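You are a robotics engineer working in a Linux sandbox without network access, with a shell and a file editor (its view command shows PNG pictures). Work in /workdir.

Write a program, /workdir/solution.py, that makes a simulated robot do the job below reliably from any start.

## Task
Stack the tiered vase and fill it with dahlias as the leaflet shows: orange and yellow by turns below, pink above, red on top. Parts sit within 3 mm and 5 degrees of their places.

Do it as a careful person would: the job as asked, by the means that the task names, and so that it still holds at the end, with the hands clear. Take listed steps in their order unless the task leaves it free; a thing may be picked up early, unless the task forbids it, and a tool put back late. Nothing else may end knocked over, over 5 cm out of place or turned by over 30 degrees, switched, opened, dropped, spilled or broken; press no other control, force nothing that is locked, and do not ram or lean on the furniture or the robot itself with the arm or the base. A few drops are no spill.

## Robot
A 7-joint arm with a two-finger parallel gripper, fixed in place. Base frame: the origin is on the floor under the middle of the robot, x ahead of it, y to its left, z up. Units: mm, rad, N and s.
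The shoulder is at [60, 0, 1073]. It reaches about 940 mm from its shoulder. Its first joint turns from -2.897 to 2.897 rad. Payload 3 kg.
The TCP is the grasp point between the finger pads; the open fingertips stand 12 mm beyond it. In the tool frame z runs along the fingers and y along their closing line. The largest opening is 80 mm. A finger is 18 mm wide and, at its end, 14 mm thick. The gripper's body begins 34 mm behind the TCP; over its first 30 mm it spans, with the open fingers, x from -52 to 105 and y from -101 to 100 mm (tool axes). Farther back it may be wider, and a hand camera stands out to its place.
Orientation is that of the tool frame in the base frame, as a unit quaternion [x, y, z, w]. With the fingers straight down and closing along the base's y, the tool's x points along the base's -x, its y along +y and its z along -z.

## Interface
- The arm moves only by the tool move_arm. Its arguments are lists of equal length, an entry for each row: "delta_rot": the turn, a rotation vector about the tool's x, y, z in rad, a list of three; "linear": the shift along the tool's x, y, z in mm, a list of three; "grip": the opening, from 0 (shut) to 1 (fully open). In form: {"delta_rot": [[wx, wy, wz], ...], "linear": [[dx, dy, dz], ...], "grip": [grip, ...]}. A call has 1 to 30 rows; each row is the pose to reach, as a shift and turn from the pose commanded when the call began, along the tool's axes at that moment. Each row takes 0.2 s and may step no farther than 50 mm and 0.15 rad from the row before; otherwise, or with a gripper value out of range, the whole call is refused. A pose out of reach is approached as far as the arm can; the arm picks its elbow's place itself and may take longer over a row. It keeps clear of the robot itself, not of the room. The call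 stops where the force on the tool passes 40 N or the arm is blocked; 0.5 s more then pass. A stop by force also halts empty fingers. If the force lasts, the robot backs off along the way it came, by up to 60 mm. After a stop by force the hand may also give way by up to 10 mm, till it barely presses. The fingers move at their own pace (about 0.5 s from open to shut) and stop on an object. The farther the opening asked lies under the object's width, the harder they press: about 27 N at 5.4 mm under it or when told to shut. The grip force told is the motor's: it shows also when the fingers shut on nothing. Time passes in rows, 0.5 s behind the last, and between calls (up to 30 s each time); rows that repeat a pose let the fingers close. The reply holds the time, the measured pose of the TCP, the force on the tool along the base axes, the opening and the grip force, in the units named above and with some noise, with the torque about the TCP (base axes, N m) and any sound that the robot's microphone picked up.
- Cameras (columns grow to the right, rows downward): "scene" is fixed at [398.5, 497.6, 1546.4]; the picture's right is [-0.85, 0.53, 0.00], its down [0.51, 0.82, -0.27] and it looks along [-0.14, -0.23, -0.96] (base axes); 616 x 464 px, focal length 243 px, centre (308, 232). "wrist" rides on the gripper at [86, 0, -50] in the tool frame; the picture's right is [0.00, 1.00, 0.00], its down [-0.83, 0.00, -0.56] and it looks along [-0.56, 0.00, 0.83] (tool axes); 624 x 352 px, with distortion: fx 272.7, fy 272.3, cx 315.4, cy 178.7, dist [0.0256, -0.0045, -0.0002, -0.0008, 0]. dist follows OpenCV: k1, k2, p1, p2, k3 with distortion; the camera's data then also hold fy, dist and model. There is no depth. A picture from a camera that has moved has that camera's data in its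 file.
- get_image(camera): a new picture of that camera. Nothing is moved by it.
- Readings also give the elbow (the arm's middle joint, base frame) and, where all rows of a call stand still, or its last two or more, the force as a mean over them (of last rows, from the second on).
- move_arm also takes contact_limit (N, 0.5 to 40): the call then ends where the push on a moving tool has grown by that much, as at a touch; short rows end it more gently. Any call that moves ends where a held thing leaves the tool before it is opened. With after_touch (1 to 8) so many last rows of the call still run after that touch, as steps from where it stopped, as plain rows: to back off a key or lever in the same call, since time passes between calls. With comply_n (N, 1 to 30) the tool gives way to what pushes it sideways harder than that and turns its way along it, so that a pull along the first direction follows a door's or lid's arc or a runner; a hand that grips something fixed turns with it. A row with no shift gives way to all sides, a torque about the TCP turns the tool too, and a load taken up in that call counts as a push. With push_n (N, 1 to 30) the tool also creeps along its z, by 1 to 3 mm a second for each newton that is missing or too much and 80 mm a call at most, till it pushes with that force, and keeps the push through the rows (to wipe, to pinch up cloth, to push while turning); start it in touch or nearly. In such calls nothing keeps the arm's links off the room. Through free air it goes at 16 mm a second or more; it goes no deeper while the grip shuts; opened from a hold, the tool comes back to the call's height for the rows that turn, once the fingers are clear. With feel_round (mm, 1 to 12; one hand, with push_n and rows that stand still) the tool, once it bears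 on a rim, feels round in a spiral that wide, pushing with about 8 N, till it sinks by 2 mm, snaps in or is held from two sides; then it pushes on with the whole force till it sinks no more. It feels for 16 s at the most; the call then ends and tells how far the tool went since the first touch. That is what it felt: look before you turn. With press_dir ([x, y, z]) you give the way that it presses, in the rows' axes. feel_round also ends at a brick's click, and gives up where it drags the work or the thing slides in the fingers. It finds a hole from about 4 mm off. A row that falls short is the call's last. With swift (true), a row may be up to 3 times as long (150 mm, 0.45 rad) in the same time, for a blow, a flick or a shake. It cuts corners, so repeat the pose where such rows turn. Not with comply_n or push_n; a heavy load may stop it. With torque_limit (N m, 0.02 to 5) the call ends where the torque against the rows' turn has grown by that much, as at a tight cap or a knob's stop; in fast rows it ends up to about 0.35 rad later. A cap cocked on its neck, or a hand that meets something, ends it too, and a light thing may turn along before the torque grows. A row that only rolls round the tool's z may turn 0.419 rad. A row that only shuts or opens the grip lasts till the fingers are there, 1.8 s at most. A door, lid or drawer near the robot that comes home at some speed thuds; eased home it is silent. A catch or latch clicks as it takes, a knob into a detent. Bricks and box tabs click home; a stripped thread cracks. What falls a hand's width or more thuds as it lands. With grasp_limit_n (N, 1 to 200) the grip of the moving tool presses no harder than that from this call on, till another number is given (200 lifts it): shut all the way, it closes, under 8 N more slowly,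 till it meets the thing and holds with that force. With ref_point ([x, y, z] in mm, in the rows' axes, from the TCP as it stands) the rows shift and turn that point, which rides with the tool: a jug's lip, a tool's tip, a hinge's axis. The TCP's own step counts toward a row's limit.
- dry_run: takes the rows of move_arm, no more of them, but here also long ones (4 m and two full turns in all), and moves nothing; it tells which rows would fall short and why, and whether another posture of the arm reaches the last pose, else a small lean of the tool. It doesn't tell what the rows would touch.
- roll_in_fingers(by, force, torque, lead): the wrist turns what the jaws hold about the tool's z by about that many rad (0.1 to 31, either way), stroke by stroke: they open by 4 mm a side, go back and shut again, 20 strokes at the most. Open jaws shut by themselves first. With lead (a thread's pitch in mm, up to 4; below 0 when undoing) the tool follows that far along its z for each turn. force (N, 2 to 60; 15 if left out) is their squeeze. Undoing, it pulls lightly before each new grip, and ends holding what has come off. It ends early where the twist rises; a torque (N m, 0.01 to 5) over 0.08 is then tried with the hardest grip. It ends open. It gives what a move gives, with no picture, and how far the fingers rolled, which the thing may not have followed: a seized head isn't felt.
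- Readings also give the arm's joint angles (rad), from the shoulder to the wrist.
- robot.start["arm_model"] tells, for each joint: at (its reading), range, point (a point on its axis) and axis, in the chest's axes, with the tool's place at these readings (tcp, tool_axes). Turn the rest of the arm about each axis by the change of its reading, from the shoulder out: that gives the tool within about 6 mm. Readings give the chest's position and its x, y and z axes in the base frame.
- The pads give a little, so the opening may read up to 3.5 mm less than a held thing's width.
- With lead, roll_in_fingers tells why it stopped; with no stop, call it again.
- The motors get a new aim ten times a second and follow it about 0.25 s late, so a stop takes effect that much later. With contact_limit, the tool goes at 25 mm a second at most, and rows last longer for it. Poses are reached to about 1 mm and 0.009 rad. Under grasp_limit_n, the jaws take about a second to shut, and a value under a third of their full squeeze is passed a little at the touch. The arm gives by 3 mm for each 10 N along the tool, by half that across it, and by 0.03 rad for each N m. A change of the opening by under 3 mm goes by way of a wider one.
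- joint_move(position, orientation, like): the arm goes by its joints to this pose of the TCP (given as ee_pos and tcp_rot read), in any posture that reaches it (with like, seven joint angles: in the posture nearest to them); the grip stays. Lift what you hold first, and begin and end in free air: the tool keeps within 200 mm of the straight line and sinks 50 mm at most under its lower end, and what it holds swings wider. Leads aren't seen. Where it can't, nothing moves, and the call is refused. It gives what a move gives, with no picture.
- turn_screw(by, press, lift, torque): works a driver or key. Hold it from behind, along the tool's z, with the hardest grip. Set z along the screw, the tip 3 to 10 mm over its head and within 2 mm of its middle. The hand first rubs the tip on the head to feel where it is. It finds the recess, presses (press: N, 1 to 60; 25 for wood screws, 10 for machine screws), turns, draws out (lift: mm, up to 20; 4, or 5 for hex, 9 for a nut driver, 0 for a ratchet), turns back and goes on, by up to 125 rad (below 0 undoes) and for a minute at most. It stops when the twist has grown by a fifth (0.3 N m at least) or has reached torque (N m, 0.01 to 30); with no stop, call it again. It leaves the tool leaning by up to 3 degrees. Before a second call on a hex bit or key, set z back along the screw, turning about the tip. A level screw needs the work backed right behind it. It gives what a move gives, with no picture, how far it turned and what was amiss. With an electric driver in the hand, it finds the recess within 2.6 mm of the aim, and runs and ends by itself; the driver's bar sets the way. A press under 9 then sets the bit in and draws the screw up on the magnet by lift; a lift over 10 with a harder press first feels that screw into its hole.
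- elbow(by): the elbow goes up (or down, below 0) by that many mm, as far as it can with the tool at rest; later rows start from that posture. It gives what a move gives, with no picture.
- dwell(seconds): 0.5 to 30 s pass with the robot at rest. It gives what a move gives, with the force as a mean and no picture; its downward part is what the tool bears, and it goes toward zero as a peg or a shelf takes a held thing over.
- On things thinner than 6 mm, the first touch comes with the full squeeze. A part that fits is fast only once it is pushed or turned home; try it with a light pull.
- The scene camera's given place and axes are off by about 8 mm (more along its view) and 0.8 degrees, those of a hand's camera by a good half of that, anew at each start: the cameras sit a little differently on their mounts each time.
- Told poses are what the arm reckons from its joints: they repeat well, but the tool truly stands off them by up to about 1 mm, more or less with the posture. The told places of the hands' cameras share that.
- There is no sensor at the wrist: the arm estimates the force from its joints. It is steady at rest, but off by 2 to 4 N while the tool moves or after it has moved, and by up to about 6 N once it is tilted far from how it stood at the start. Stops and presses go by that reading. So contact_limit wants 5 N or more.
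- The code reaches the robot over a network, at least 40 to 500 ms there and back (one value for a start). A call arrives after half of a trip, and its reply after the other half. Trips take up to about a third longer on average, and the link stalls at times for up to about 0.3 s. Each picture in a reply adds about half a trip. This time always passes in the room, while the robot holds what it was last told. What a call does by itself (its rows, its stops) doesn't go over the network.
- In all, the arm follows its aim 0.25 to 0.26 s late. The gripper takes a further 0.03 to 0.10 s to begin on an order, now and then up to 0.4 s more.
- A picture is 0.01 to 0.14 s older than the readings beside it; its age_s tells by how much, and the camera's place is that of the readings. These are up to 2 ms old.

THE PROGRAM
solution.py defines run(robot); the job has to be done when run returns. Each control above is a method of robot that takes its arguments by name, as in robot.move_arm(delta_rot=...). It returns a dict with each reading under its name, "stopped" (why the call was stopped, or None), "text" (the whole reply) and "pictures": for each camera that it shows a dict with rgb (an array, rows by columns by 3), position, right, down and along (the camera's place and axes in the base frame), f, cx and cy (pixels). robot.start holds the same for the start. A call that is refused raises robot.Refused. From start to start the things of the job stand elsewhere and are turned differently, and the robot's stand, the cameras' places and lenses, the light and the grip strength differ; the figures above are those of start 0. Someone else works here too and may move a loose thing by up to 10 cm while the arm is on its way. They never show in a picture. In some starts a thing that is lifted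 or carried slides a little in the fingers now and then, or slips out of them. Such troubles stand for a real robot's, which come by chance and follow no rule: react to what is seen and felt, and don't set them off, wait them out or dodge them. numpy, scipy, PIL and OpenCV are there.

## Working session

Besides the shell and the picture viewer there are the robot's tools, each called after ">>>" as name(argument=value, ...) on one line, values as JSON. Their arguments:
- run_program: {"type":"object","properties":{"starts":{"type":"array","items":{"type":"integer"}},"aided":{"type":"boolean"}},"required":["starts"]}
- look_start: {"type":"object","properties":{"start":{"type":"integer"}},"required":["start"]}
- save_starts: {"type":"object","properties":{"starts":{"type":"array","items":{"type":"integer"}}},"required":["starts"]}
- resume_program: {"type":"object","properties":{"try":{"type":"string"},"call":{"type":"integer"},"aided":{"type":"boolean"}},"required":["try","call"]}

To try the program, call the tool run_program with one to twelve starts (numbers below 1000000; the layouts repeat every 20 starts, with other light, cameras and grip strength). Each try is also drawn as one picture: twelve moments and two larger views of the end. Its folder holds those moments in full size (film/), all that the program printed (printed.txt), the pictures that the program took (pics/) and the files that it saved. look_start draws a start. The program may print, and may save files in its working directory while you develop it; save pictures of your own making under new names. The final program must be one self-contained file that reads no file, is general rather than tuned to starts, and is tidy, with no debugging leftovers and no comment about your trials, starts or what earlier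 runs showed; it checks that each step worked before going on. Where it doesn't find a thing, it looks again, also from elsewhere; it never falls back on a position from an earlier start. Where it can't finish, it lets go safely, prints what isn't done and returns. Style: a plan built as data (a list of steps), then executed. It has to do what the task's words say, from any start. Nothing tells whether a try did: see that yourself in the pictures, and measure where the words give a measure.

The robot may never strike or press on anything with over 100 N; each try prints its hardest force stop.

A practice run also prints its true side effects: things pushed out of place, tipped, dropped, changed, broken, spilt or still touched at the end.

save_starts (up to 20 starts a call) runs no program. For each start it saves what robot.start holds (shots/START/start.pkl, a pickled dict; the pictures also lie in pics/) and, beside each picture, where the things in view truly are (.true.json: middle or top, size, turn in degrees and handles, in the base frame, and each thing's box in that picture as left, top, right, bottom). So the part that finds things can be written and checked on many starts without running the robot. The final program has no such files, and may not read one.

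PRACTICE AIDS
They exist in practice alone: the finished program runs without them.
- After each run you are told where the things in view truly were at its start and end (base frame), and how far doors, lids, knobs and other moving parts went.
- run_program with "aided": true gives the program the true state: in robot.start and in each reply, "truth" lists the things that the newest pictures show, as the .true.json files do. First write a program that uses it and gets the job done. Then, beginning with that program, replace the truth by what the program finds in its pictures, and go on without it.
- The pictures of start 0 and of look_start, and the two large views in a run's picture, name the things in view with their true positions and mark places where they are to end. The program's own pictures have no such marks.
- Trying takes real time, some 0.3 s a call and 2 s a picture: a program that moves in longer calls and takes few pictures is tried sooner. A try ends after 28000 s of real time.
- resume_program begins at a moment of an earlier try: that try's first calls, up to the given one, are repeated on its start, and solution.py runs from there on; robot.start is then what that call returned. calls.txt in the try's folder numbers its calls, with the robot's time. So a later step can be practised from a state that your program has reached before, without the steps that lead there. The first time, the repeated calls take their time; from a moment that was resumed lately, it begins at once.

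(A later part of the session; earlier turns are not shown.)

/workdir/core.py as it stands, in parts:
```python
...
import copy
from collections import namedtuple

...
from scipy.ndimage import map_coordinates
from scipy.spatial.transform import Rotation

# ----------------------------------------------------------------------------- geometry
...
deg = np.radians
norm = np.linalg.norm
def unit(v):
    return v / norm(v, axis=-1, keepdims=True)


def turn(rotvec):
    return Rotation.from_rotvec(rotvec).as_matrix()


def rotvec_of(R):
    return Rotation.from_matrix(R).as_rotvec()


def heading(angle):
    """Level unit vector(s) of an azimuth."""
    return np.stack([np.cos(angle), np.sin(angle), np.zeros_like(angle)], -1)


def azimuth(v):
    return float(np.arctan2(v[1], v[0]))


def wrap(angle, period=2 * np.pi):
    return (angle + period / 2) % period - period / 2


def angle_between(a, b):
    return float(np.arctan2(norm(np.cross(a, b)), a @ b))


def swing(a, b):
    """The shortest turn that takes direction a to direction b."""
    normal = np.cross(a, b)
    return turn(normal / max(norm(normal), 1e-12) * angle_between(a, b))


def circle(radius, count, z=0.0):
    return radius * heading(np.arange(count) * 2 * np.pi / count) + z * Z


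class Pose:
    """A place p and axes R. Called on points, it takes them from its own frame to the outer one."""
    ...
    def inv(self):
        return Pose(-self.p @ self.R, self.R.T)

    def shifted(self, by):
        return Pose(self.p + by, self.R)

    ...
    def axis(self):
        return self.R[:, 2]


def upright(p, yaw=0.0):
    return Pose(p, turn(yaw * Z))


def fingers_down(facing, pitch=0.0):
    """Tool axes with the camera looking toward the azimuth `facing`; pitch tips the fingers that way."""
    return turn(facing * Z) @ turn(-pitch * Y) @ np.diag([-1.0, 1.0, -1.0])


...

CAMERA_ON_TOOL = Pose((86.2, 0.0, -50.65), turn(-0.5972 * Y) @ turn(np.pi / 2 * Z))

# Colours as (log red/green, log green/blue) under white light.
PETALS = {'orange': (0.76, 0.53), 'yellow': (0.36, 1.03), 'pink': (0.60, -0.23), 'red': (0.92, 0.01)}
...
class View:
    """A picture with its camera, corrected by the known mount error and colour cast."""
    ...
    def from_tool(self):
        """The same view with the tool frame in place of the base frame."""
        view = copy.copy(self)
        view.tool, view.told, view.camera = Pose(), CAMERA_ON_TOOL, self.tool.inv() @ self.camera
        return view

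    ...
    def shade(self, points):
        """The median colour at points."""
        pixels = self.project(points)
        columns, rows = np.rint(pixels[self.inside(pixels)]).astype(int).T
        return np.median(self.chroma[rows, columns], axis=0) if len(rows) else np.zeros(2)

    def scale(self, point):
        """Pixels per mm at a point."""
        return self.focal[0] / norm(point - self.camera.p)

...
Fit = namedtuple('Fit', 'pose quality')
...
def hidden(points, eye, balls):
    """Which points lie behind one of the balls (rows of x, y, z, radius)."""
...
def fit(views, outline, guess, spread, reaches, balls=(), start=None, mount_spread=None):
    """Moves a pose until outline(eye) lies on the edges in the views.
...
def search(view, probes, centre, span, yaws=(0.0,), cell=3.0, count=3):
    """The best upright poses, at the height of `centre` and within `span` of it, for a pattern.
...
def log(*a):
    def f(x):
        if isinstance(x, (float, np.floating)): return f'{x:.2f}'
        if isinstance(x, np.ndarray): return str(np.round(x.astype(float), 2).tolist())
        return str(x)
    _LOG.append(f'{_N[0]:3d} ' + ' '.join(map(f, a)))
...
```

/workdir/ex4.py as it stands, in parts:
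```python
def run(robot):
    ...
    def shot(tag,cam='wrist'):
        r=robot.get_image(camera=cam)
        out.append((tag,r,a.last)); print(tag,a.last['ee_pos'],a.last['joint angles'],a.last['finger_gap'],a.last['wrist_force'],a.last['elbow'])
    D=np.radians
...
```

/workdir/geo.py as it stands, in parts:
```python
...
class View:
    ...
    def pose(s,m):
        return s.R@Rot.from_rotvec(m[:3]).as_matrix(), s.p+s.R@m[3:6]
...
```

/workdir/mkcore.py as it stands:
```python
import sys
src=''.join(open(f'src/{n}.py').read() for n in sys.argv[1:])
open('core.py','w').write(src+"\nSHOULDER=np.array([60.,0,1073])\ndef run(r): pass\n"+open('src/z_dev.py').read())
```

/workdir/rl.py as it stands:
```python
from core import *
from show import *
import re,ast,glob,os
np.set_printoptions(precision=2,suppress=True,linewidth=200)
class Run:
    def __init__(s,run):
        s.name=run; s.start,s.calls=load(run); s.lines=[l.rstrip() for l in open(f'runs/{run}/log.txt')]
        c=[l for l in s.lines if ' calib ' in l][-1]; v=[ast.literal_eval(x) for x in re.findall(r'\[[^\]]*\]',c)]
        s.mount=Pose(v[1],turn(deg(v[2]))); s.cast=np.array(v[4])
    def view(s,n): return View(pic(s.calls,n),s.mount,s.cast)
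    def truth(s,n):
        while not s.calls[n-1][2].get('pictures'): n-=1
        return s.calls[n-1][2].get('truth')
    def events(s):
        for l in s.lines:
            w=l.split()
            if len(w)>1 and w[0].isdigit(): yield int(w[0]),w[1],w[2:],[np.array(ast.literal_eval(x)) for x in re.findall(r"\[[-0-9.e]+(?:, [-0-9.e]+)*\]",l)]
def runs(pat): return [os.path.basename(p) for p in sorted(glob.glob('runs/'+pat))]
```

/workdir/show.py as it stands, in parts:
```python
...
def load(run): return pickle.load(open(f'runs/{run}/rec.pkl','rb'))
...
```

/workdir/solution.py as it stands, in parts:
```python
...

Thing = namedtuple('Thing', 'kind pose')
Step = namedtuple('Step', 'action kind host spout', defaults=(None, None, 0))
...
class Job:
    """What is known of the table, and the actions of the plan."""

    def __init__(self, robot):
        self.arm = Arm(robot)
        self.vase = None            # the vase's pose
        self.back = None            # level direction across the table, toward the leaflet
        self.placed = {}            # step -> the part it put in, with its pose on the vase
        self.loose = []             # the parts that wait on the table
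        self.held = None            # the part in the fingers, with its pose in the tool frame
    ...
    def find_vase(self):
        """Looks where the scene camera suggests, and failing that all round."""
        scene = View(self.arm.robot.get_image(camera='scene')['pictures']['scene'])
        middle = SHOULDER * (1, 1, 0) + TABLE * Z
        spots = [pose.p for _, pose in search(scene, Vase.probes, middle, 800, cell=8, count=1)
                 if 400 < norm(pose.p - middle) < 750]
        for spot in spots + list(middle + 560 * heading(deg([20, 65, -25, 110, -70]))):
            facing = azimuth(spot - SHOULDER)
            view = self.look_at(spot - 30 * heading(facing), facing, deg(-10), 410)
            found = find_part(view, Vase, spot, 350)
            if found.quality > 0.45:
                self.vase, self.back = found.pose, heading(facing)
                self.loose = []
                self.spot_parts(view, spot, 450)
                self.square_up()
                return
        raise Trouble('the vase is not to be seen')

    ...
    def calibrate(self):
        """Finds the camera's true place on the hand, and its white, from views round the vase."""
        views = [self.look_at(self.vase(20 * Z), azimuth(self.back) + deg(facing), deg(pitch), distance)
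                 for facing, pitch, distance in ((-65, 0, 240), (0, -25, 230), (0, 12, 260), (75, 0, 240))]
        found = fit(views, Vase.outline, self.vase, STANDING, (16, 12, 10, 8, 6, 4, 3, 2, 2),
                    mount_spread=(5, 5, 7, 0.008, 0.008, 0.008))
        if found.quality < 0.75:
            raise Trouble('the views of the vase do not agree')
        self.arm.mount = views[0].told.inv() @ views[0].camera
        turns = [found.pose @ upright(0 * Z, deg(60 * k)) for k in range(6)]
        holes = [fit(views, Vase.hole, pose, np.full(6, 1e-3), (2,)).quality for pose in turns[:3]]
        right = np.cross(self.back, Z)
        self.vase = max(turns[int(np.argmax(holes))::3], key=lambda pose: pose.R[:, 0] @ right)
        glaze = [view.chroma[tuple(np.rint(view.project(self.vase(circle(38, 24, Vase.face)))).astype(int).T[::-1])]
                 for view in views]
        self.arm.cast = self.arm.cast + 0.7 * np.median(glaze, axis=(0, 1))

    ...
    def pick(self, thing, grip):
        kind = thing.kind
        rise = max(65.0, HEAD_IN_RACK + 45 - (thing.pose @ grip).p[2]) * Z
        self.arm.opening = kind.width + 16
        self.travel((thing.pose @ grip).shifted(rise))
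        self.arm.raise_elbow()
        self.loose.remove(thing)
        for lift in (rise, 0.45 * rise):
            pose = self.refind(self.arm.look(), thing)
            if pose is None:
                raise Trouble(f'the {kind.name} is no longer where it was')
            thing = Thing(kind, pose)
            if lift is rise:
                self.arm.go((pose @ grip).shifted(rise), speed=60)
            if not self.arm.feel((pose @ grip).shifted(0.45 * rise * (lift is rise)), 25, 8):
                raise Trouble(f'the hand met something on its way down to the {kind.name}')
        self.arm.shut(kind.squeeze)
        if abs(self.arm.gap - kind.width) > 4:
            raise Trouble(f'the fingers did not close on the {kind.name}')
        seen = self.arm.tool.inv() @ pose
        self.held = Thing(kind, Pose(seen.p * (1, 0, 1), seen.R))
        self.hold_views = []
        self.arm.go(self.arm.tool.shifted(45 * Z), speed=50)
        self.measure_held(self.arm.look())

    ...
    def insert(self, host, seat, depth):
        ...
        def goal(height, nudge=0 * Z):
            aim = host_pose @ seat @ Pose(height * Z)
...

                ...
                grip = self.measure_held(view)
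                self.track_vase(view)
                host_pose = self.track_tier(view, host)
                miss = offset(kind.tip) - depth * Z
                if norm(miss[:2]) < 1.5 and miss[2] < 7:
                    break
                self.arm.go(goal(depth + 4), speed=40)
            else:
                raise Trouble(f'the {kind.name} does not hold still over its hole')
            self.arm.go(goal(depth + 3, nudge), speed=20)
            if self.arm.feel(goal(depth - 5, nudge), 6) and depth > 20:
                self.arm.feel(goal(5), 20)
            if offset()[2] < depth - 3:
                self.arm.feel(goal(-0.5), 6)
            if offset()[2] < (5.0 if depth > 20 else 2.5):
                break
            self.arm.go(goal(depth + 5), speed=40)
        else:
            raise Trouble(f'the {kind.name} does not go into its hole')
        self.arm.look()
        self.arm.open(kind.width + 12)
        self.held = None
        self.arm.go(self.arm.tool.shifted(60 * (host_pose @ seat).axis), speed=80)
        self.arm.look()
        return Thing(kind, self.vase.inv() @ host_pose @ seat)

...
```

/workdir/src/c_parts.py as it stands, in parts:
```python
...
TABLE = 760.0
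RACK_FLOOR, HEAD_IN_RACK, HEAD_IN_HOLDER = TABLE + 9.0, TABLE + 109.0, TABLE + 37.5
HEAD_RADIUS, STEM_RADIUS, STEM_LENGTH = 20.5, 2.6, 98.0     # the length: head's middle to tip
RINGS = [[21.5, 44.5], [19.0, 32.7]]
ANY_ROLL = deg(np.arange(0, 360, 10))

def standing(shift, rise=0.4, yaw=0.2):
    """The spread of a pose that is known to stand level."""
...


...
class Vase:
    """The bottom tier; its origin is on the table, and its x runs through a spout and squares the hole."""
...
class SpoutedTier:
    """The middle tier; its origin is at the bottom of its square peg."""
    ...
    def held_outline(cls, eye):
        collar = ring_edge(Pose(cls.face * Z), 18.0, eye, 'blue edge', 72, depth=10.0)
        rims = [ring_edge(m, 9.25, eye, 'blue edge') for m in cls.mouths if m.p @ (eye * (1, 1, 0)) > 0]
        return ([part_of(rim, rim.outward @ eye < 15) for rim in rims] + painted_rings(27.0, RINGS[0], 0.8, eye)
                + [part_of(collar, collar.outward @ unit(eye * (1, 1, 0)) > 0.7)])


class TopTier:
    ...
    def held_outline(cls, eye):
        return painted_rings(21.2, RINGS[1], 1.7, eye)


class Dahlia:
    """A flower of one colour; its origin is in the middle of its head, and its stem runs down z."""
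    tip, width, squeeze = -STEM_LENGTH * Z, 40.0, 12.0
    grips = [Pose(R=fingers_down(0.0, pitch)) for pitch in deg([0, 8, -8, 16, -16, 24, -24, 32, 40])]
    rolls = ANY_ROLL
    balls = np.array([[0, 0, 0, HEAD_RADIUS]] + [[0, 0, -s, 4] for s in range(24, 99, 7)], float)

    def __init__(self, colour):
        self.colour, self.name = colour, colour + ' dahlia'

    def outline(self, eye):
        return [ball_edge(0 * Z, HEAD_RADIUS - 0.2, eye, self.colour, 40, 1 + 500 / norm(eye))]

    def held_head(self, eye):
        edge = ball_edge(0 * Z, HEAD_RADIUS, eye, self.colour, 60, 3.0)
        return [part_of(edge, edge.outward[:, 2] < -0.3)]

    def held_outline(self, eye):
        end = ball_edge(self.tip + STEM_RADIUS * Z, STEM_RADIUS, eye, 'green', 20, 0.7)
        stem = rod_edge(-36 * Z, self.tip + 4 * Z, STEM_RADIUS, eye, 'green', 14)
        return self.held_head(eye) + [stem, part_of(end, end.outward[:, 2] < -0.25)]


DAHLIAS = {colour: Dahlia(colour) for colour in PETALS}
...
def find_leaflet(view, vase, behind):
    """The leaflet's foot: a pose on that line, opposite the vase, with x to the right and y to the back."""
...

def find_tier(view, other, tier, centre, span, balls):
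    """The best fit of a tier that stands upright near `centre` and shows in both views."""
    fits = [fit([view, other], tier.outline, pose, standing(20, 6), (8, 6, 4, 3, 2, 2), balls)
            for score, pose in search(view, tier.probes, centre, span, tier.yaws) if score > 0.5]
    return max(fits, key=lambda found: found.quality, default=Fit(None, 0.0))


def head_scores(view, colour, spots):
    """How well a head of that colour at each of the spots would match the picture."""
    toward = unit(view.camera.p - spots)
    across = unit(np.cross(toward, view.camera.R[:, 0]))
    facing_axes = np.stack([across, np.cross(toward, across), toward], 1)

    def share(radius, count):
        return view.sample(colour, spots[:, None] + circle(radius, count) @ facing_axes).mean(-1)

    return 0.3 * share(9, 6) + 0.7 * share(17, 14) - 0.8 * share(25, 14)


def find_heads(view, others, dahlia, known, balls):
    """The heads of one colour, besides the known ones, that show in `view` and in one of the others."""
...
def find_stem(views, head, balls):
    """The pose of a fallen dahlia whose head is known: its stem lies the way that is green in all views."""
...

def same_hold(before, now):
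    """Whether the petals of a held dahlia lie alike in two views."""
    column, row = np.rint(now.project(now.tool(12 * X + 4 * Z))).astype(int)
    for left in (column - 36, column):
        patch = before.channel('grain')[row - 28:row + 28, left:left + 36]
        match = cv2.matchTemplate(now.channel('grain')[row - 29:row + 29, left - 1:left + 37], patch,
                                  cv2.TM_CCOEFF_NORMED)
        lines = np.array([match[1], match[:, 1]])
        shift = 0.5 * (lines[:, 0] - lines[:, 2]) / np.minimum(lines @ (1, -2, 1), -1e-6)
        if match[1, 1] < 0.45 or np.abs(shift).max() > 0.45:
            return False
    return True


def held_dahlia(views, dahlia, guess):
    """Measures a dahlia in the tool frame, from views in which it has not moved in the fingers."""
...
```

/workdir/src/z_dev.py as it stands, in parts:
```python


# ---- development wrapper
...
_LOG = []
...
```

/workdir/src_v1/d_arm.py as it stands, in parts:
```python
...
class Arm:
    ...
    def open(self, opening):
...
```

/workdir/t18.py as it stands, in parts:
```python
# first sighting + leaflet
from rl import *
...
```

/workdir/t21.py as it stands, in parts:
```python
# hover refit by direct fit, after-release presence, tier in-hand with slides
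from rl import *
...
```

View /workdir/tmp/a.png

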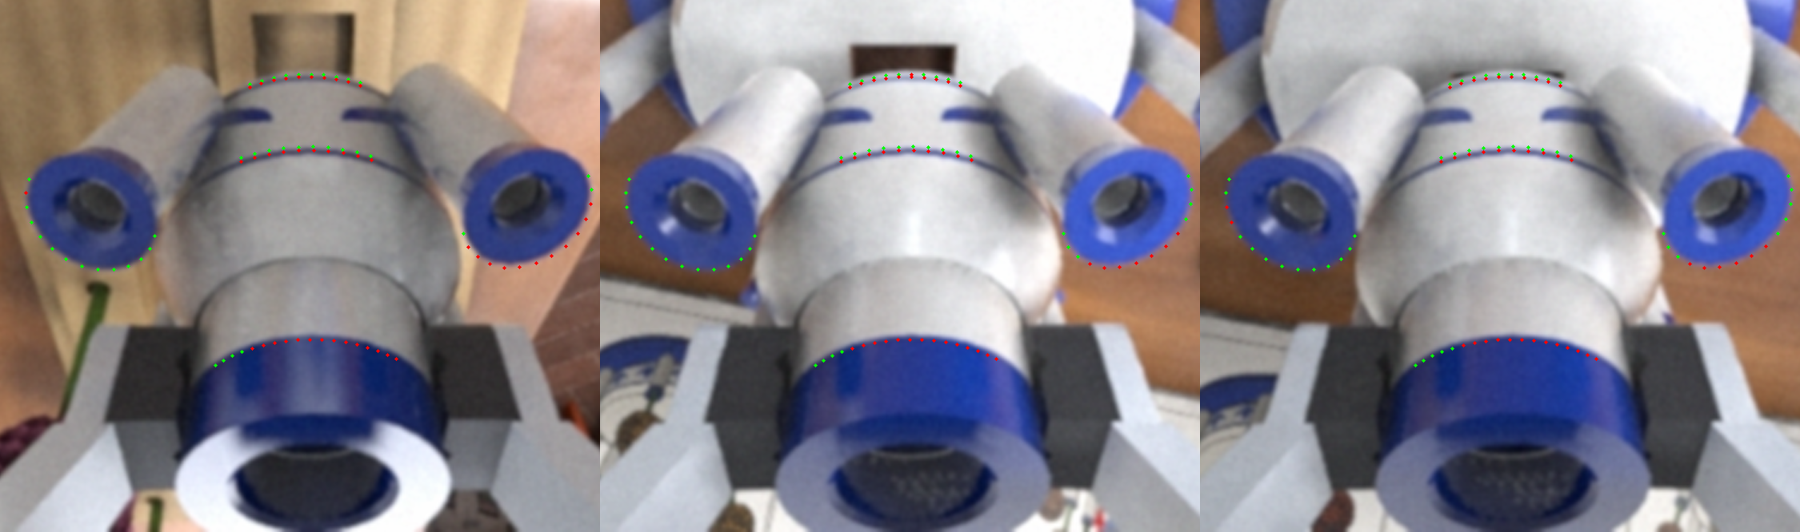

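```bash
cd /workdir && python - <<'EOF'
s=open('src/c_parts.py').read()
s=s.replace("RINGS = [[21.5, 44.5], [19.0, 32.7]]\n","").replace("RINGS[0]","(22.7, 45.7)").replace("RINGS[1]","(19.35, 32.6)")
s=s.replace("'blue edge', 72, depth=10.0)","'blue edge', 72, depth=10.35)")
s=s.replace('''def same_hold(before, now):''','''def held_tier(view, tier, guess):
    """Measures a tier in the tool frame; it may have slid along the fingers or swung between them."""
    starts = [Pose(slide * Z, turn(deg(angle) * Y)) @ guess for slide in (0, -3, 3, -6, 6, 9) for angle in (0, -3, 3)]
    fits = [fit([view.from_tool()], tier.held_outline, guess, SP, (4, 3, 2, 2), start=start)
            for start in starts]
    return max(fits, key=lambda found: found.quality - 0.01 * norm(found.pose.p - guess.p))


def same_hold(before, now):''')
open('src/c_parts.py','w').write(s)
EOF
python mkcore.py a_geo b_see c_parts && cat > t25.py <<'EOF'
from rl import *
import core,time
from collections import defaultdict
D=pickle.load(open('tmp/held.pkl','rb')); rng=np.random.default_rng(1)
for sp in ((0.5,0.3,4,0.004,0.03,0.02),(1.0,0.3,4,0.004,0.04,0.02),(0.7,0.3,2,0.004,0.015,0.02)):
  core.SP=sp; print(sp)
  for kind in (SpoutedTier,TopTier):
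    for sl in (0,1):
        out=[]
        for k,name,v,P in D[::2]:
            if k!=kind.name: continue
            G=Pose(rng.uniform(-1,1,3)*(1,0,5)*sl,turn(deg(rng.uniform(-1,1,3)*(0,3,0)*sl)))@P
            v.tool=Pose()
            f=held_tier(v,kind,G); out.append((f.quality,*(f.pose.p-P.p),np.degrees(rotvec_of(f.pose.R@P.R.T))[1]))
        out=np.array(out); print('  ',kind.name,sl,'qmin',out[:,0].min().round(2),'mean',out.mean(0),'sd',out.std(0),'max',np.abs(out).max(0))
EOF
python t25.py
```

```text
(0.5, 0.3, 4, 0.004, 0.03, 0.02)
   spouted tier 0 qmin 0.72 mean [0.81 0.09 0.05 0.   0.08] sd [0.05 0.38 0.08 0.35 0.6 ] max [0.94 0.79 0.2  1.1  1.42]
   spouted tier 1 qmin 0.58 mean [ 0.76  0.03  0.05 -0.05  0.01] sd [0.06 1.5  0.08 0.78 1.55] max [0.91 3.55 0.19 1.75 3.65]
   top tier 0 qmin 0.82 mean [ 0.91  0.05 -0.02  0.11  0.19] sd [0.04 0.07 0.11 0.55 0.26] max [0.97 0.16 0.24 1.11 0.54]
   top tier 1 qmin 0.75 mean [ 0.87  0.04 -0.01  0.17  0.27] sd [0.07 0.78 0.11 0.82 0.74] max [0.97 1.81 0.24 1.57 2.03]
(1.0, 0.3, 4, 0.004, 0.04, 0.02)
   spouted tier 0 qmin 0.72 mean [0.81 0.43 0.06 0.14 0.39] sd [0.04 0.78 0.07 0.46 0.75] max [0.91 1.53 0.19 1.26 1.74]
   spouted tier 1 qmin 0.72 mean [0.79 0.61 0.05 0.19 0.54] sd [0.04 0.89 0.08 0.43 0.88] max [0.94 1.87 0.2  1.23 1.82]
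   top tier 0 qmin 0.85 mean [ 0.91  0.13 -0.02  0.06  0.21] sd [0.04 0.2  0.1  0.5  0.29] max [0.97 0.47 0.23 1.03 0.69]
   top tier 1 qmin 0.8 mean [ 0.88  0.17 -0.01  0.1   0.31] sd [0.05 0.65 0.11 0.55 0.66] max [0.97 1.27 0.26 0.95 1.41]
(0.7, 0.3, 2, 0.004, 0.015, 0.02)
   spouted tier 0 qmin 0.75 mean [0.82 0.41 0.05 0.12 0.36] sd [0.05 0.45 0.07 0.32 0.51] max [0.98 0.97 0.18 1.02 1.37]
   spouted tier 1 qmin 0.71 mean [ 0.78 -0.04  0.05 -0.09 -0.07] sd [0.05 1.15 0.08 0.59 1.12] max [0.94 2.08 0.18 1.33 2.27]
   top tier 0 qmin 0.8 mean [ 0.91  0.09 -0.03 -0.03  0.05] sd [0.05 0.16 0.11 0.37 0.06] max [0.97 0.32 0.24 0.71 0.18]
   top tier 1 qmin 0.7 mean [ 0.86  0.07 -0.02 -0.13 -0.09] sd [0.08 0.63 0.13 0.78 1.35] max [0.95 1.52 0.31 1.79 2.34]
```

```bash
cd /workdir && python - <<'EOF'
s=open('src/c_parts.py').read()
a=s.index('def held_tier'); b=s.index('def same_hold')
s=s[:a]+'''def held_tier(view, tier, guess):
    """Measures a tier in the tool frame; it may have slid along the fingers or swung between them."""
    pivot = guess.inv().p

    def outline(eye):
        return [edge._replace(points=edge.points - pivot) for edge in tier.held_outline(eye + pivot)]

    fits = [fit([view.from_tool()], outline, Pose(R=guess.R), SP, (4, 3, 2, 2),
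                start=Pose(slide * Z, turn(deg(angle) * Y) @ guess.R))
            for slide in (0, -3, 3, -6, 6, 9) for angle in (0, -3, 3)]
    best = max(fits, key=lambda found: found.quality - 0.01 * norm(found.pose.p))
    return Fit(best.pose @ Pose(-pivot), best.quality)


'''+s[b:]
open('src/c_parts.py','w').write(s)
EOF
python mkcore.py a_geo b_see c_parts && sed -i 's/^for sp in .*/for sp in ((0.5,0.3,4,0.004,0.03,0.02),(0.7,0.3,3,0.004,0.015,0.02)):/' t25.py && python t25.py
```

```text
(0.5, 0.3, 4, 0.004, 0.03, 0.02)
   spouted tier 0 qmin 0.71 mean [0.81 0.52 0.1  0.14 0.45] sd [0.06 0.94 0.13 0.41 0.7 ] max [0.98 1.67 0.33 0.95 1.35]
   spouted tier 1 qmin 0.72 mean [0.8  0.58 0.09 0.18 0.52] sd [0.05 0.87 0.13 0.46 0.75] max [0.93 1.7  0.3  1.1  1.51]
   top tier 0 qmin 0.85 mean [ 0.91  0.14 -0.03  0.07  0.24] sd [0.04 0.2  0.12 0.53 0.33] max [0.97 0.48 0.27 1.1  0.76]
   top tier 1 qmin 0.78 mean [ 0.9   0.17 -0.02  0.07  0.27] sd [0.05 0.38 0.13 0.81 0.81] max [0.97 0.93 0.27 1.82 2.12]
(0.7, 0.3, 3, 0.004, 0.015, 0.02)
   spouted tier 0 qmin 0.72 mean [0.82 0.6  0.09 0.17 0.52] sd [0.06 0.74 0.12 0.38 0.61] max [0.94 1.54 0.32 1.09 1.35]
   spouted tier 1 qmin 0.74 mean [0.79 0.58 0.09 0.15 0.49] sd [0.05 0.91 0.13 0.39 0.83] max [0.92 1.78 0.31 1.   1.63]
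   top tier 0 qmin 0.78 mean [ 0.91  0.12 -0.03 -0.02  0.1 ] sd [0.05 0.18 0.11 0.42 0.13] max [0.97 0.42 0.27 0.83 0.3 ]
   top tier 1 qmin 0.75 mean [ 0.87  0.16 -0.01  0.05  0.24] sd [0.06 0.63 0.11 0.74 1.12] max [0.95 1.29 0.27 1.38 1.99]
```

```bash
cd /workdir && python - <<'EOF'
s=open('src/c_parts.py').read()
a=s.index('    fits = [fit([view.from_tool()], outline'); b=s.index('def same_hold')
s=s[:a]+'''    def attempt(slide, angle, leeway):
        spread = 0.5, 0.3, 100 * leeway, 0.004, leeway, 0.02
        start = Pose(slide * Z, turn(deg(angle) * Y) @ guess.R)
        return fit([view.from_tool()], outline, Pose(R=guess.R), spread, (4, 3, 2, 2), start=start)

    unmoved = attempt(0, 0, 0.004)
    moved = max((attempt(slide, angle, 0.03) for slide in (0, -3, 3, -6, 6, 9) for angle in (0, -3, 3)),
                key=lambda found: found.quality)
    best = moved if moved.quality > unmoved.quality + 0.1 else unmoved
    return Fit(best.pose @ Pose(-pivot), best.quality)


'''+s[b:]
s=s.replace("(22.7, 45.7)","(22.4, 45.5)")
open('src/c_parts.py','w').write(s)
EOF
python mkcore.py a_geo b_see c_parts && sed -i 's/^for sp in .*/for sp in (0,):/; s/for sl in (0,1)/for sl in (0,0.3,0.6,1)/; s/D\[::2\]/D/' t25.py && python t25.py
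```

```text
0
   spouted tier 0 qmin 0.69 mean [ 0.79  0.01  0.1  -0.05 -0.01] sd [0.06 0.46 0.13 0.2  0.14] max [0.98 1.12 0.33 0.47 0.6 ]
   spouted tier 0.3 qmin 0.7 mean [ 0.79  0.1   0.09 -0.04  0.05] sd [0.07 0.74 0.12 0.3  0.51] max [0.97 1.68 0.33 0.71 0.99]
   spouted tier 0.6 qmin 0.67 mean [ 0.77  0.19  0.09 -0.04  0.11] sd [0.05 1.08 0.14 0.51 0.9 ] max [0.98 2.01 0.33 1.26 1.66]
   spouted tier 1 qmin 0.67 mean [ 0.78  0.08  0.09 -0.06  0.03] sd [0.06 1.11 0.13 0.57 1.02] max [0.99 2.25 0.34 1.24 2.28]
   top tier 0 qmin 0.72 mean [ 0.9   0.04 -0.03 -0.03  0.01] sd [0.06 0.26 0.12 0.22 0.03] max [1.   0.59 0.32 0.5  0.1 ]
   top tier 0.3 qmin 0.72 mean [ 0.89  0.08 -0.03 -0.02  0.07] sd [0.06 0.51 0.12 0.48 0.46] max [1.   1.23 0.3  1.25 0.82]
   top tier 0.6 qmin 0.72 mean [ 0.88  0.07 -0.03  0.1   0.21] sd [0.07 0.63 0.11 0.91 0.82] max [0.97 1.63 0.29 2.01 1.99]
   top tier 1 qmin 0.75 mean [ 0.88  0.13 -0.03 -0.05  0.09] sd [0.06 0.51 0.12 0.96 1.01] max [0.97 1.07 0.32 2.62 2.84]
```

```bash
cd /workdir && cat > src/d_arm.py <<'EOF'

# ----------------------------------------------------------------------------- the arm

SHOULDER = np.array([60.0, 0.0, 1073.0])
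FULL_OPENING = 80.0
ROW_TIME, ROW_TURN = 0.2, 0.135


class Trouble(Exception):
    """A step did not go as it should."""


def hand_boxes(opening):
    """The hand as boxes (low corner, high corner) in the tool frame: body, camera, wrist, fingers."""
    half = opening / 2
    boxes = [((-30, -101, -105), (30, 101, -34)), ((-52, -22, -90), (-28, 22, -34)),
             ((62, -24, -100), (108, 24, -34)), ((28, -24, -100), (65, 24, -50)),
             ((-55, -55, -330), (55, 55, -100)),
             ((-10, half, -8), (10, half + 15, 12)), ((-10, -half - 15, -8), (10, -half, 12)),
             ((-11, half, -34), (11, half + 28, -8)), ((-11, -half - 28, -34), (11, -half, -8))]
    return np.array(boxes, float)


def hand_corners(tool, opening):
    picks = np.array(list(np.ndindex(2, 2, 2)))
    return tool(hand_boxes(opening)[:, picks, [0, 1, 2]].reshape(-1, 3))


def hand_clearance(tool, opening, balls):
    """The least distance between the hand and the balls."""
    boxes = hand_boxes(opening)
    centres = tool.inv()(balls[:, :3])[:, None]
    outside = np.maximum(boxes[:, 0] - centres, centres - boxes[:, 1])
    distance = norm(np.maximum(outside, 0), axis=-1) + np.minimum(outside.max(-1), 0)
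    return (distance - balls[:, 3:]).min(initial=np.inf)


def ball_clearance(these, those):
    distance = norm(these[:, None, :3] - those[:, :3], axis=-1)
    return (distance - these[:, 3:] - those[:, 3]).min(initial=np.inf)


def wrist_roll(tool):
    """How far the last joint is from the middle of its range, near enough."""
    level = swing(tool.axis, -Z) @ tool.R
    return wrap(azimuth(-level[:, 0]) - azimuth(tool.p - SHOULDER) - deg(45))


def overreach(tool):
    """By how many mm the wrist would be farther from the shoulder than the arm easily reaches."""
    flange = tool(-205 * Z) - SHOULDER
    along = flange @ tool.axis
    return max(0.0, np.hypot(along, norm(flange - along * tool.axis) - 88) - 690)


def strain(tool):
    """Zero for a pose well within the arm's reach and the wrist's range."""
    return overreach(tool) + 100 * max(0.0, abs(wrist_roll(tool)) - deg(140))


def within_reach(tool, pivot, least=0.0):
    """The tool with its fingers tipped outward about `pivot`: by `least`, or by more if reach demands."""
    sideways = unit(np.cross(pivot - SHOULDER, Z))
    for lean in np.arange(least, deg(41), deg(3)):
        R = turn(lean * sideways)
        leaned = Pose(pivot + R @ (tool.p - pivot), R @ tool.R)
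        if not overreach(leaned):
            break
    return leaned


def viewpoint(target, facing, pitch, distance):
    """The tool pose from which the camera sees the target clear of the fingers."""
    R = fingers_down(facing, pitch)
    sight = CAMERA_ON_TOOL(distance * unit(np.array([0.0, -0.13, 1.0])))
    return within_reach(Pose(target - R @ sight, R), target)


def line(start, goal):
    """Closely spaced poses from start to goal that bend round the robot and turn the way the wrist can."""
    a, b = start.p - SHOULDER, goal.p - SHOULDER
    sweep = wrap(azimuth(b) - azimuth(a))
    shift = turn(-sweep * Z) @ b - a
    spin = wrist_roll(goal) - wrist_roll(start) + sweep
    rest = rotvec_of(goal.R @ (turn(spin * Z) @ start.R).T)
    count = int(max(norm(b - a) / 15, (abs(spin) + norm(rest)) / 0.15)) + 2
    return [Pose(SHOULDER + turn(t * sweep * Z) @ (a + t * shift), turn(t * rest) @ turn(t * spin * Z) @ start.R)
            for t in np.linspace(0, 1, count)]


def rows_along(path, speed):
    """One pose a row along a path, starting and ending softly."""
    places, turns = np.array([pose.p for pose in path]), Rotation.from_matrix([pose.R for pose in path])
    lengths = np.maximum(norm(np.diff(places, axis=0), axis=-1) / (speed * ROW_TIME),
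                         (turns[1:] * turns[:-1].inv()).magnitude() / ROW_TURN)
    marks = np.r_[0, np.cumsum(lengths + 1e-6)]
    if marks[-1] < 0.002:
        return []
    pace = np.r_[0.5, np.ones(int(np.ceil(marks[-1])) - 1), 0.5]
    stops = np.minimum(np.cumsum(pace) / pace.sum(), 1.0) * marks[-1]
    return [Pose([np.interp(stop, marks, column) for column in places.T], R)
            for stop, R in zip(stops, Slerp(marks, turns)(stops).as_matrix())]


class Arm:
    """The robot's controls in terms of tool poses in the base frame."""

    def __init__(self, robot):
        self.robot = robot
        self.opening = FULL_OPENING
        self.mount, self.cast = Pose(), np.zeros(2)
        self.note(robot.start)

    def note(self, reply):
        self.reply = reply
        self.tool = Pose(reply['ee_pos'], Rotation.from_quat(reply['tcp_rot']).as_matrix())
        self.gap = reply['finger_gap']

    def send(self, rows, **options):
        """Runs the rows; returns False if the robot stopped them or fell short."""
        for first in range(0, len(rows), 30):
            batch = rows[first:first + 30]
            steps = [self.tool.inv() @ row for row in batch]
            self.note(self.robot.move_arm(
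                delta_rot=[rotvec_of(step.R).tolist() for step in steps],
                linear=[step.p.tolist() for step in steps],
                grip=[self.opening / FULL_OPENING] * len(steps), **options))
            left = self.tool.inv() @ batch[-1]
            if self.reply['stopped'] or norm(left.p) > 8 or norm(rotvec_of(left.R)) > 0.08:
                log('STOP', self.reply['stopped'], self.tool.p, left.p, rotvec_of(left.R), self.reply['wrist_force'], self.gap, self.reply['joint angles'])  #DEV
                return False
        return True

    def follow(self, paths, speed):
        """Moves through free air."""
        if not self.send([row for path in paths for row in rows_along(path, speed)]):
            raise Trouble(f"the arm stopped on its way: {self.reply['stopped'] or 'out of reach'}")

    def go(self, goal, speed):
        self.follow([line(self.tool, goal)], speed)

    def feel(self, goal, speed, limit=6.0):
        """Moves slowly and stops at a touch; returns whether it got there untouched."""
        return self.send(rows_along(line(self.tool, goal), speed), contact_limit=limit)

    def open(self, opening):
        self.opening = opening
        self.send([self.tool] * 2)

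    def shut(self, force):
        self.opening = 0.0
        self.send([self.tool] * 5, grasp_limit_n=force)

    def raise_elbow(self):
        """Brings the elbow back over the line from shoulder to hand if it has wandered aside."""
        across = unit(np.cross(Z, self.tool.p - SHOULDER))
        if abs((self.reply['elbow'] - SHOULDER) @ across) > 130:
            log('elbow', self.reply['elbow'], self.reply['joint angles'])  #DEV
            self.note(self.robot.elbow(by=150))
            log('   ->', self.reply['elbow'], self.reply['joint angles'])  #DEV

    def picture(self, camera):
        return self.robot.get_image(camera=camera)['pictures'][camera]

    def look(self):
        view = View(self.picture('wrist'), self.mount, self.cast)
        self.tool = view.tool
        return view

EOF
cat > src/e_job.py <<'EOF'

# ----------------------------------------------------------------------------- the plan

Hole = namedtuple('Hole', 'host mouth depth')       # the mouth is a pose in the host tier's frame
Step = namedtuple('Step', 'name action kind hole', defaults=(None, None))


def socket(host):
    return Hole(host, Pose(host.face * Z), host.socket)


def spouts(host):
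    return [Hole(host, mouth, host.bore) for mouth in host.mouths]


SURVEY = Step('look the table over', 'survey')
TOP_SPOUT = spouts(TopTier)[0]
PLAN = [
    SURVEY,
    Step('stack the spouted tier', 'put_in', SpoutedTier, socket(Vase)),
    Step('stack the top tier', 'put_in', TopTier, socket(SpoutedTier)),
    *[Step(f'{colour} dahlia into lower spout {number}', 'put_in', DAHLIAS[colour], hole)
      for number, colour, hole in zip(range(1, 7), ['orange', 'yellow'] * 3, spouts(Vase))],
    *[Step(f'pink dahlia into upper spout {number}', 'put_in', DAHLIAS['pink'], hole)
      for number, hole in enumerate(spouts(SpoutedTier), 1)],
    Step('red dahlia on top', 'put_in', DAHLIAS['red'], TOP_SPOUT),
    Step('check the finished vase', 'inspect'),
]
ATTEMPTS = 5

# Views of the vase, as (facing from the table's back, pitch, distance).
ROUND_THE_VASE = [(-65, 0, 240), (0, -25, 230), (0, 12, 260), (75, 0, 240)]
# Views of the table, as (right, back, facing, pitch) from the leaflet's foot: both racks, then where things roll.
LOOKOUTS = [(290, -190, 0, -15), (320, -180, 0, 10), (-290, -190, 0, -15), (-320, -180, 0, 10),
            (-130, -110, -60, -10), (0, -230, 0, 0), (130, -110, 70, -10), (0, -60, 0, -30),
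            (170, -120, -30, -15), (300, 0, -20, -10), (420, -120, -60, -10), (-170, -120, 30, -15),
            (-300, 0, 20, -10), (-420, -150, 60, -10)]
# Shifts in the tool frame with which a tip that meets a rim is tried again.
NUDGES = np.array([(0, 0, 0), (0, 0, 0), (1.5, 0, 0), (-1.5, 0, 0), (3, 0, 0), (-3, 0, 0), (0, 1.2, 0), (0, -1.2, 0)])
# All the ways in which the fingers can shut on a dahlia's head without the hand meeting its stem.
HEAD_GRIPS = [grip for grip in (Pose(R=turn(aside * X) @ fingers_down(0.0, pitch))
                                for aside in deg([0, 20, -20, 40, -40, 52, -52])
                                for pitch in deg(np.arange(-120, 121, 20)))
              if min(hand_clearance(grip, opening, Dahlia.balls[1:]) for opening in (40, 56)) > 2]


# ----------------------------------------------------------------------------- the job

Thing = namedtuple('Thing', 'kind pose')
Spot = namedtuple('Spot', 'pose hole detour')       # where a part could be put, and what going there costs
Choice = namedtuple('Choice', 'merit what')
NO_CHOICE = Choice(-np.inf, None)


def best_of(choices):
    return max(choices, key=lambda choice: choice.merit, default=NO_CHOICE)


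def balls_of(things):
    rows = [np.c_[thing.pose(thing.kind.balls[:, :3]), thing.kind.balls[:, 3]] for thing in things]
    return np.vstack([np.zeros((0, 4))] + rows)


def stands(pose):
    return pose.axis[2] > 0.9


def shows_tip(grip):
    """Whether the camera sees the tip of a part in this grip, so that it can be steered into a hole."""
    x, y, z = -grip.R[2]
    return -0.6 < x < 0.77 and abs(y) < 0.3 and z > 0


def way_out(pose, tool):
    """The shift that takes the hand clear of a part that rests at `pose`."""
    if stands(pose):
        return max(65.0, HEAD_IN_RACK + 45 - tool.p[2]) * pose.axis
    return 65.0 * unit(Z - tool.axis)


def seat(kind, hole):
    """The pose of a part at the bottom of a hole, in the host's frame."""
    return hole.mouth @ Pose(-hole.depth * Z - kind.tip)


class Load:
    """The part in the fingers, with its pose in the tool frame."""

    def __init__(self, kind, pose, tool):
        self.kind, self.pose, self.as_picked = kind, pose, pose
        self.came_from = tool @ pose
        self.views = []             # the views since it last moved in the fingers

    def at(self, tool):
        return Thing(self.kind, tool @ self.pose)

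    def measure(self, view):
        if isinstance(self.kind, Dahlia):
            unmoved = self.views and same_hold(self.views[-1], view)
            self.views = self.views[-3:] + [view] if unmoved else [view]
            found = held_dahlia(self.views, self.kind, self.as_picked)
        else:
            found = held_tier(view, self.kind, self.as_picked)
        log('  held', found.quality, found.pose.p, 'tip', found.pose(self.kind.tip), 'turn', np.degrees(rotvec_of(found.pose.R @ self.as_picked.R.T)), len(self.views))  #DEV
        if found.quality < 0.3:
            raise Trouble(f'the {self.kind.name} cannot be made out in the fingers')
        self.pose = found.pose


class Job:
    """What is known of the table, and the actions of the plan."""

    def __init__(self, robot):
        self.arm = Arm(robot)
        self.done = set()                   # steps of the plan
        self.vase = None                    # the vase's pose
        self.leaflet = None                 # its foot, which also gives the table's right and back
        self.loose = []                     # the parts that wait on the table
        self.racks = np.zeros((0, 4))       # balls that stand for the racks' bars
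        self.holders = {}                   # tier -> where it stood in its rack
        self.load = None
        self.aim = self.arm.tool            # the tool pose of the grip or insertion at hand
        self.shunned = []                   # such poses at which there was trouble

    # -- what stands where

    def place_of(self, kind, hole):
        return self.vase @ hole.host.stacked @ seat(kind, hole)

    def built(self):
        """The vase and the parts on it."""
        placed = [Thing(step.kind, self.place_of(step.kind, step.hole)) for step in self.done if step.hole]
        return [Thing(Vase, self.vase)] + placed if self.vase else []

    def obstacles(self, but=None):
        """Balls that stand for everything known, but for the part at the pose `but`."""
        things = [thing for thing in self.loose + self.built() if but is None or norm(thing.pose.p - but.p) > 15]
        return np.vstack([self.racks, balls_of(things)])

    def in_the_way(self, of):
        """Balls for all that may hide the part at the pose `of`, with the fingers and their load."""
        fingers = [[*self.arm.tool((0, side * (self.arm.gap / 2 + y), z)), radius] for side in (-1, 1)
                   for y, z, radius in ((7, 3, 14), (14, -14, 17), (28, -30, 20))]
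        return np.vstack([fingers, self.obstacles(but=of), balls_of([self.load.at(self.arm.tool)] if self.load else [])])

    def to_the_back(self, points):
        """How far points are from the leaning leaflet, or from the other things at the table's back."""
        if self.leaflet is None:
            return np.inf
        right, back, up = self.leaflet.inv()(points).T
        beside_leaflet = (250 < abs(right)) & (abs(right) < 500)
        return np.maximum(0.9 * (0.5 * up - back) + 150 * beside_leaflet, up - 275).min()

    def room(self, tool, opening, balls):
        """The least distance from the hand to the balls, the table's back and, counted double, the table."""
        corners = hand_corners(tool, opening)
        floor = TABLE if tool.p[2] < TABLE + 25 else RACK_FLOOR
        return min(hand_clearance(tool, opening, balls), self.to_the_back(corners), 2 * (corners[:, 2].min() - floor))

    # -- getting about

    def passes(self, tool, balls):
        """Whether the hand and its load can be swung through this pose."""
        if not self.load:
            return tool.p[2] > HEAD_IN_RACK + 50 and self.room(tool, FULL_OPENING, balls) > 25
        carried = balls_of([self.load.at(tool)])
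        return min(self.room(tool, self.load.kind.width, balls), ball_clearance(carried, balls),
                   (carried[:, 2] - carried[:, 3]).min() - LOW_THINGS, self.to_the_back(carried[:, :3]) - 5) > 13

    def travel(self, goal):
        """Goes to the goal over whatever is on the way, and no higher than that.

        A dahlia's head is leaned away from the table's edge, as that is the way it would fall.
        """
        path, balls = line(self.arm.tool, goal), self.obstacles()
        run = np.r_[0, np.cumsum([norm((b.p - a.p)[:2]) for a, b in zip(path, path[1:])])]
        upright_dahlia = self.load and isinstance(self.load.kind, Dahlia) and stands(self.load.at(goal).pose)
        leans = deg(-15 if upright_dahlia else 0) * np.minimum(np.minimum(run, run[-1] - run) / 50, 1)

        def raised(pose, lean, height):
            place = np.r_[pose.p[:2], height]
            return within_reach(Pose(place, pose.R), place, lean)

        def least_height(pose, lean):
            heights = np.arange(pose.p[2], max(pose.p[2] + 1, TABLE + 340), 8)[::-1]
            return next((h + 8 for h in heights if not self.passes(raised(pose, lean, h), balls)), pose.p[2])

        heights = np.array(list(map(least_height, path, leans)))
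        heights = (heights - 0.8 * np.maximum(abs(run[:, None] - run) - 15, 0)).max(-1)
        across = list(map(raised, path, leans, heights))
        log('    travel', np.rint(heights[::max(1, len(heights) // 8)]), goal.p)  #DEV
        self.arm.follow([line(self.arm.tool, across[0]), across, line(across[-1], goal)], 140 if self.load else 200)

    def look_at(self, target, facing, pitch, distance):
        """Takes a picture from that distance, or from as much farther as leaves the hand room."""
        balls = self.obstacles()
        for distance in range(distance, distance + 200, 20):
            tool = viewpoint(target, facing, pitch, distance)
            if self.passes(tool.shifted(-15 * Z), balls):
                break
        self.travel(tool)
        return self.arm.look()

    def get_clear(self):
        """Makes sure of what is in the fingers, and lifts the hand away from whatever it is near."""
        if self.load:
            self.arm.shut(self.load.kind.squeeze)
            if self.arm.gap < self.load.kind.width / 2:
                self.load = None
        for height in (self.arm.tool.p[2] + 50, TABLE + 300):
            place = np.r_[self.arm.tool.p[:2], max(min(height, TABLE + 300), self.arm.tool.p[2])]
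            self.arm.go(within_reach(Pose(place, self.arm.tool.R), place), 100)
        if not self.load:
            self.arm.opening = FULL_OPENING

    # -- the survey

    def survey(self, step):
        self.get_clear()
        self.loose = []
        before, first_time = self.vase, not self.holders
        overview, self.vase = self.find_vase()
        if first_time:
            self.leaflet = find_leaflet(overview, self.vase.p, azimuth(self.vase.p - SHOULDER))
        self.vase = self.turned_like(self.leaflet if first_time else before)
        views = self.views_of_vase()
        self.measure_vase(views, calibrate=first_time)
        if first_time:
            overview.camera = overview.told @ self.arm.mount
            self.leaflet = find_leaflet(overview, self.vase.p, azimuth(self.leaflet.R[:, 1]))
        self.review(views)
        self.take_stock()

    def find_vase(self):
        """Looks where the vase was, then where the scene camera suggests, then all round."""
        middle = SHOULDER * (1, 1, 0) + TABLE * Z
        hints = search(View(self.arm.picture('scene')), Vase.probes, middle, 800, cell=8, count=1)
        spots = [pose.p for pose in [self.vase, hints[0][1]] if pose and 400 < norm(pose.p - middle) < 750]
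        for spot in spots + list(middle + 560 * heading(deg([20, 65, -25, 110, -70]))):
            for _ in range(2):
                view = self.look_at(spot, azimuth(spot - SHOULDER), deg(-10), 430)
                score, pose = search(view, Vase.probes, spot, 350, Vase.yaws, count=1)[0]
                log('sighting', score, pose.p, np.degrees(azimuth(pose.R[:, 0])))  #DEV
                if score < 1.0:
                    break
                if norm(pose.p - spot) < 70:
                    return view, pose
                spot = pose.p
        raise Trouble('the vase is not to be seen')

    def turned_like(self, other):
        """The vase's pose, turned by whole spouts to be most like another."""
        yaw = azimuth(other.R[:, 0])
        return upright(self.vase.p, yaw + wrap(azimuth(self.vase.R[:, 0]) - yaw, deg(60)))

    def views_of_vase(self):
        back = azimuth(self.leaflet.R[:, 1])
        return [self.look_at(self.vase(20 * Z), back + deg(facing), deg(pitch), distance)
                for facing, pitch, distance in ROUND_THE_VASE]

    def measure_vase(self, views, calibrate):
        """Fits the vase to the views; to calibrate, also the camera's true place on the hand and its white."""
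        found = fit(views, Vase.outline, self.vase, standing(20), (16, 12, 10, 8, 6, 4, 3, 2, 2),
                    self.obstacles(but=self.vase), mount_spread=MOUNT_SPREAD if calibrate else None)
        log('vasefit', found.quality, found.pose.p - self.vase.p)  #DEV
        if found.quality < (0.72 if calibrate else 0.55):
            raise Trouble('the views of the vase do not agree')
        turns = []
        for spouts_on in range(6):
            self.vase = found.pose @ upright(0 * Z, deg(60 * spouts_on))
            square = max(fit(views, Vase.square_hole, self.vase, np.full(6, 1e-3), (2,)).quality,
                         self.presence(views, SpoutedTier, self.vase @ SpoutedTier.stacked))
            flowers = sum(self.presence(views, *thing) for thing in self.built() if isinstance(thing.kind, Dahlia))
            turns.append(Choice(square + flowers + 0.1 * np.cos(deg(60 * spouts_on)), self.vase))
        self.vase = best_of(turns).what
        if calibrate:
            self.arm.mount = views[0].told.inv() @ views[0].camera
            glaze = np.median([view.shade(self.vase(circle(38, 24, Vase.face))) for view in views], axis=0)
            self.arm.cast = self.arm.cast + 0.7 * glaze
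        log('calib', found.quality, self.vase.p, np.degrees(azimuth(self.vase.R[:, 0])), self.arm.mount.p, np.degrees(rotvec_of(self.arm.mount.R)), np.array([t.merit for t in turns]), self.arm.cast)  #DEV

    def presence(self, views, kind, pose):
        """The share of a part's outline that the views show where it belongs."""
        spread = standing(3, 2, 1e-3) if isinstance(kind, Dahlia) else standing(1, 1, 0.03)
        reaches = np.ceil(np.array([5, 3, 2.5]) * views[0].scale(pose.p))
        found = fit(views, kind.outline, pose, spread, reaches, self.in_the_way(of=pose))
        log('    presence', kind.name, found.quality, pose.inv()(found.pose.p))  #DEV
        return found.quality

    def review(self, views):
        """Goes by the pictures for which parts are in their places."""
        for step in PLAN:
            if step.hole:
                share = self.presence(views, step.kind, self.place_of(step.kind, step.hole))
                if share > 0.6:
                    self.done.add(step)
                elif share < 0.35:
                    self.done.discard(step)

    def inspect(self, step):
        views = self.views_of_vase()
        self.measure_vase(views, calibrate=False)
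        self.review(views)
        if not all(other in self.done for other in PLAN if other.hole):
            raise Trouble('a part is not in its place')

    def lacking(self):
        """How many parts of each kind are still wanted and have not been seen."""
        at_hand = [thing.kind for thing in self.loose] + ([self.load.kind] if self.load else [])
        return Counter(step.kind for step in PLAN if step.hole and step not in self.done) - Counter(at_hand)

    def take_stock(self):
        """Looks over the table till all parts that are wanted are seen."""
        views, fallen = [], []
        for right, back, facing, pitch in LOOKOUTS:
            centre = self.leaflet((right, back, 40))
            view = self.look_at(centre, azimuth(self.leaflet.R[:, 1]) + deg(facing), deg(pitch), 320)
            for kind in self.lacking():
                if not isinstance(kind, Dahlia):
                    self.spot_tier(view, kind, centre)
                elif views:
                    fallen += self.spot_dahlias(view, views, kind)
            views.append(view)
            if not self.lacking():
                break
        for thing in fallen:
            self.measure_fallen(thing)
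        log('stock', len(views), np.degrees(azimuth(self.leaflet.R[:, 1])), self.leaflet.p, [(t.kind.name[:3], t.pose.p.round().tolist()) for t in self.loose])  #DEV

    def spot_tier(self, view, tier, centre):
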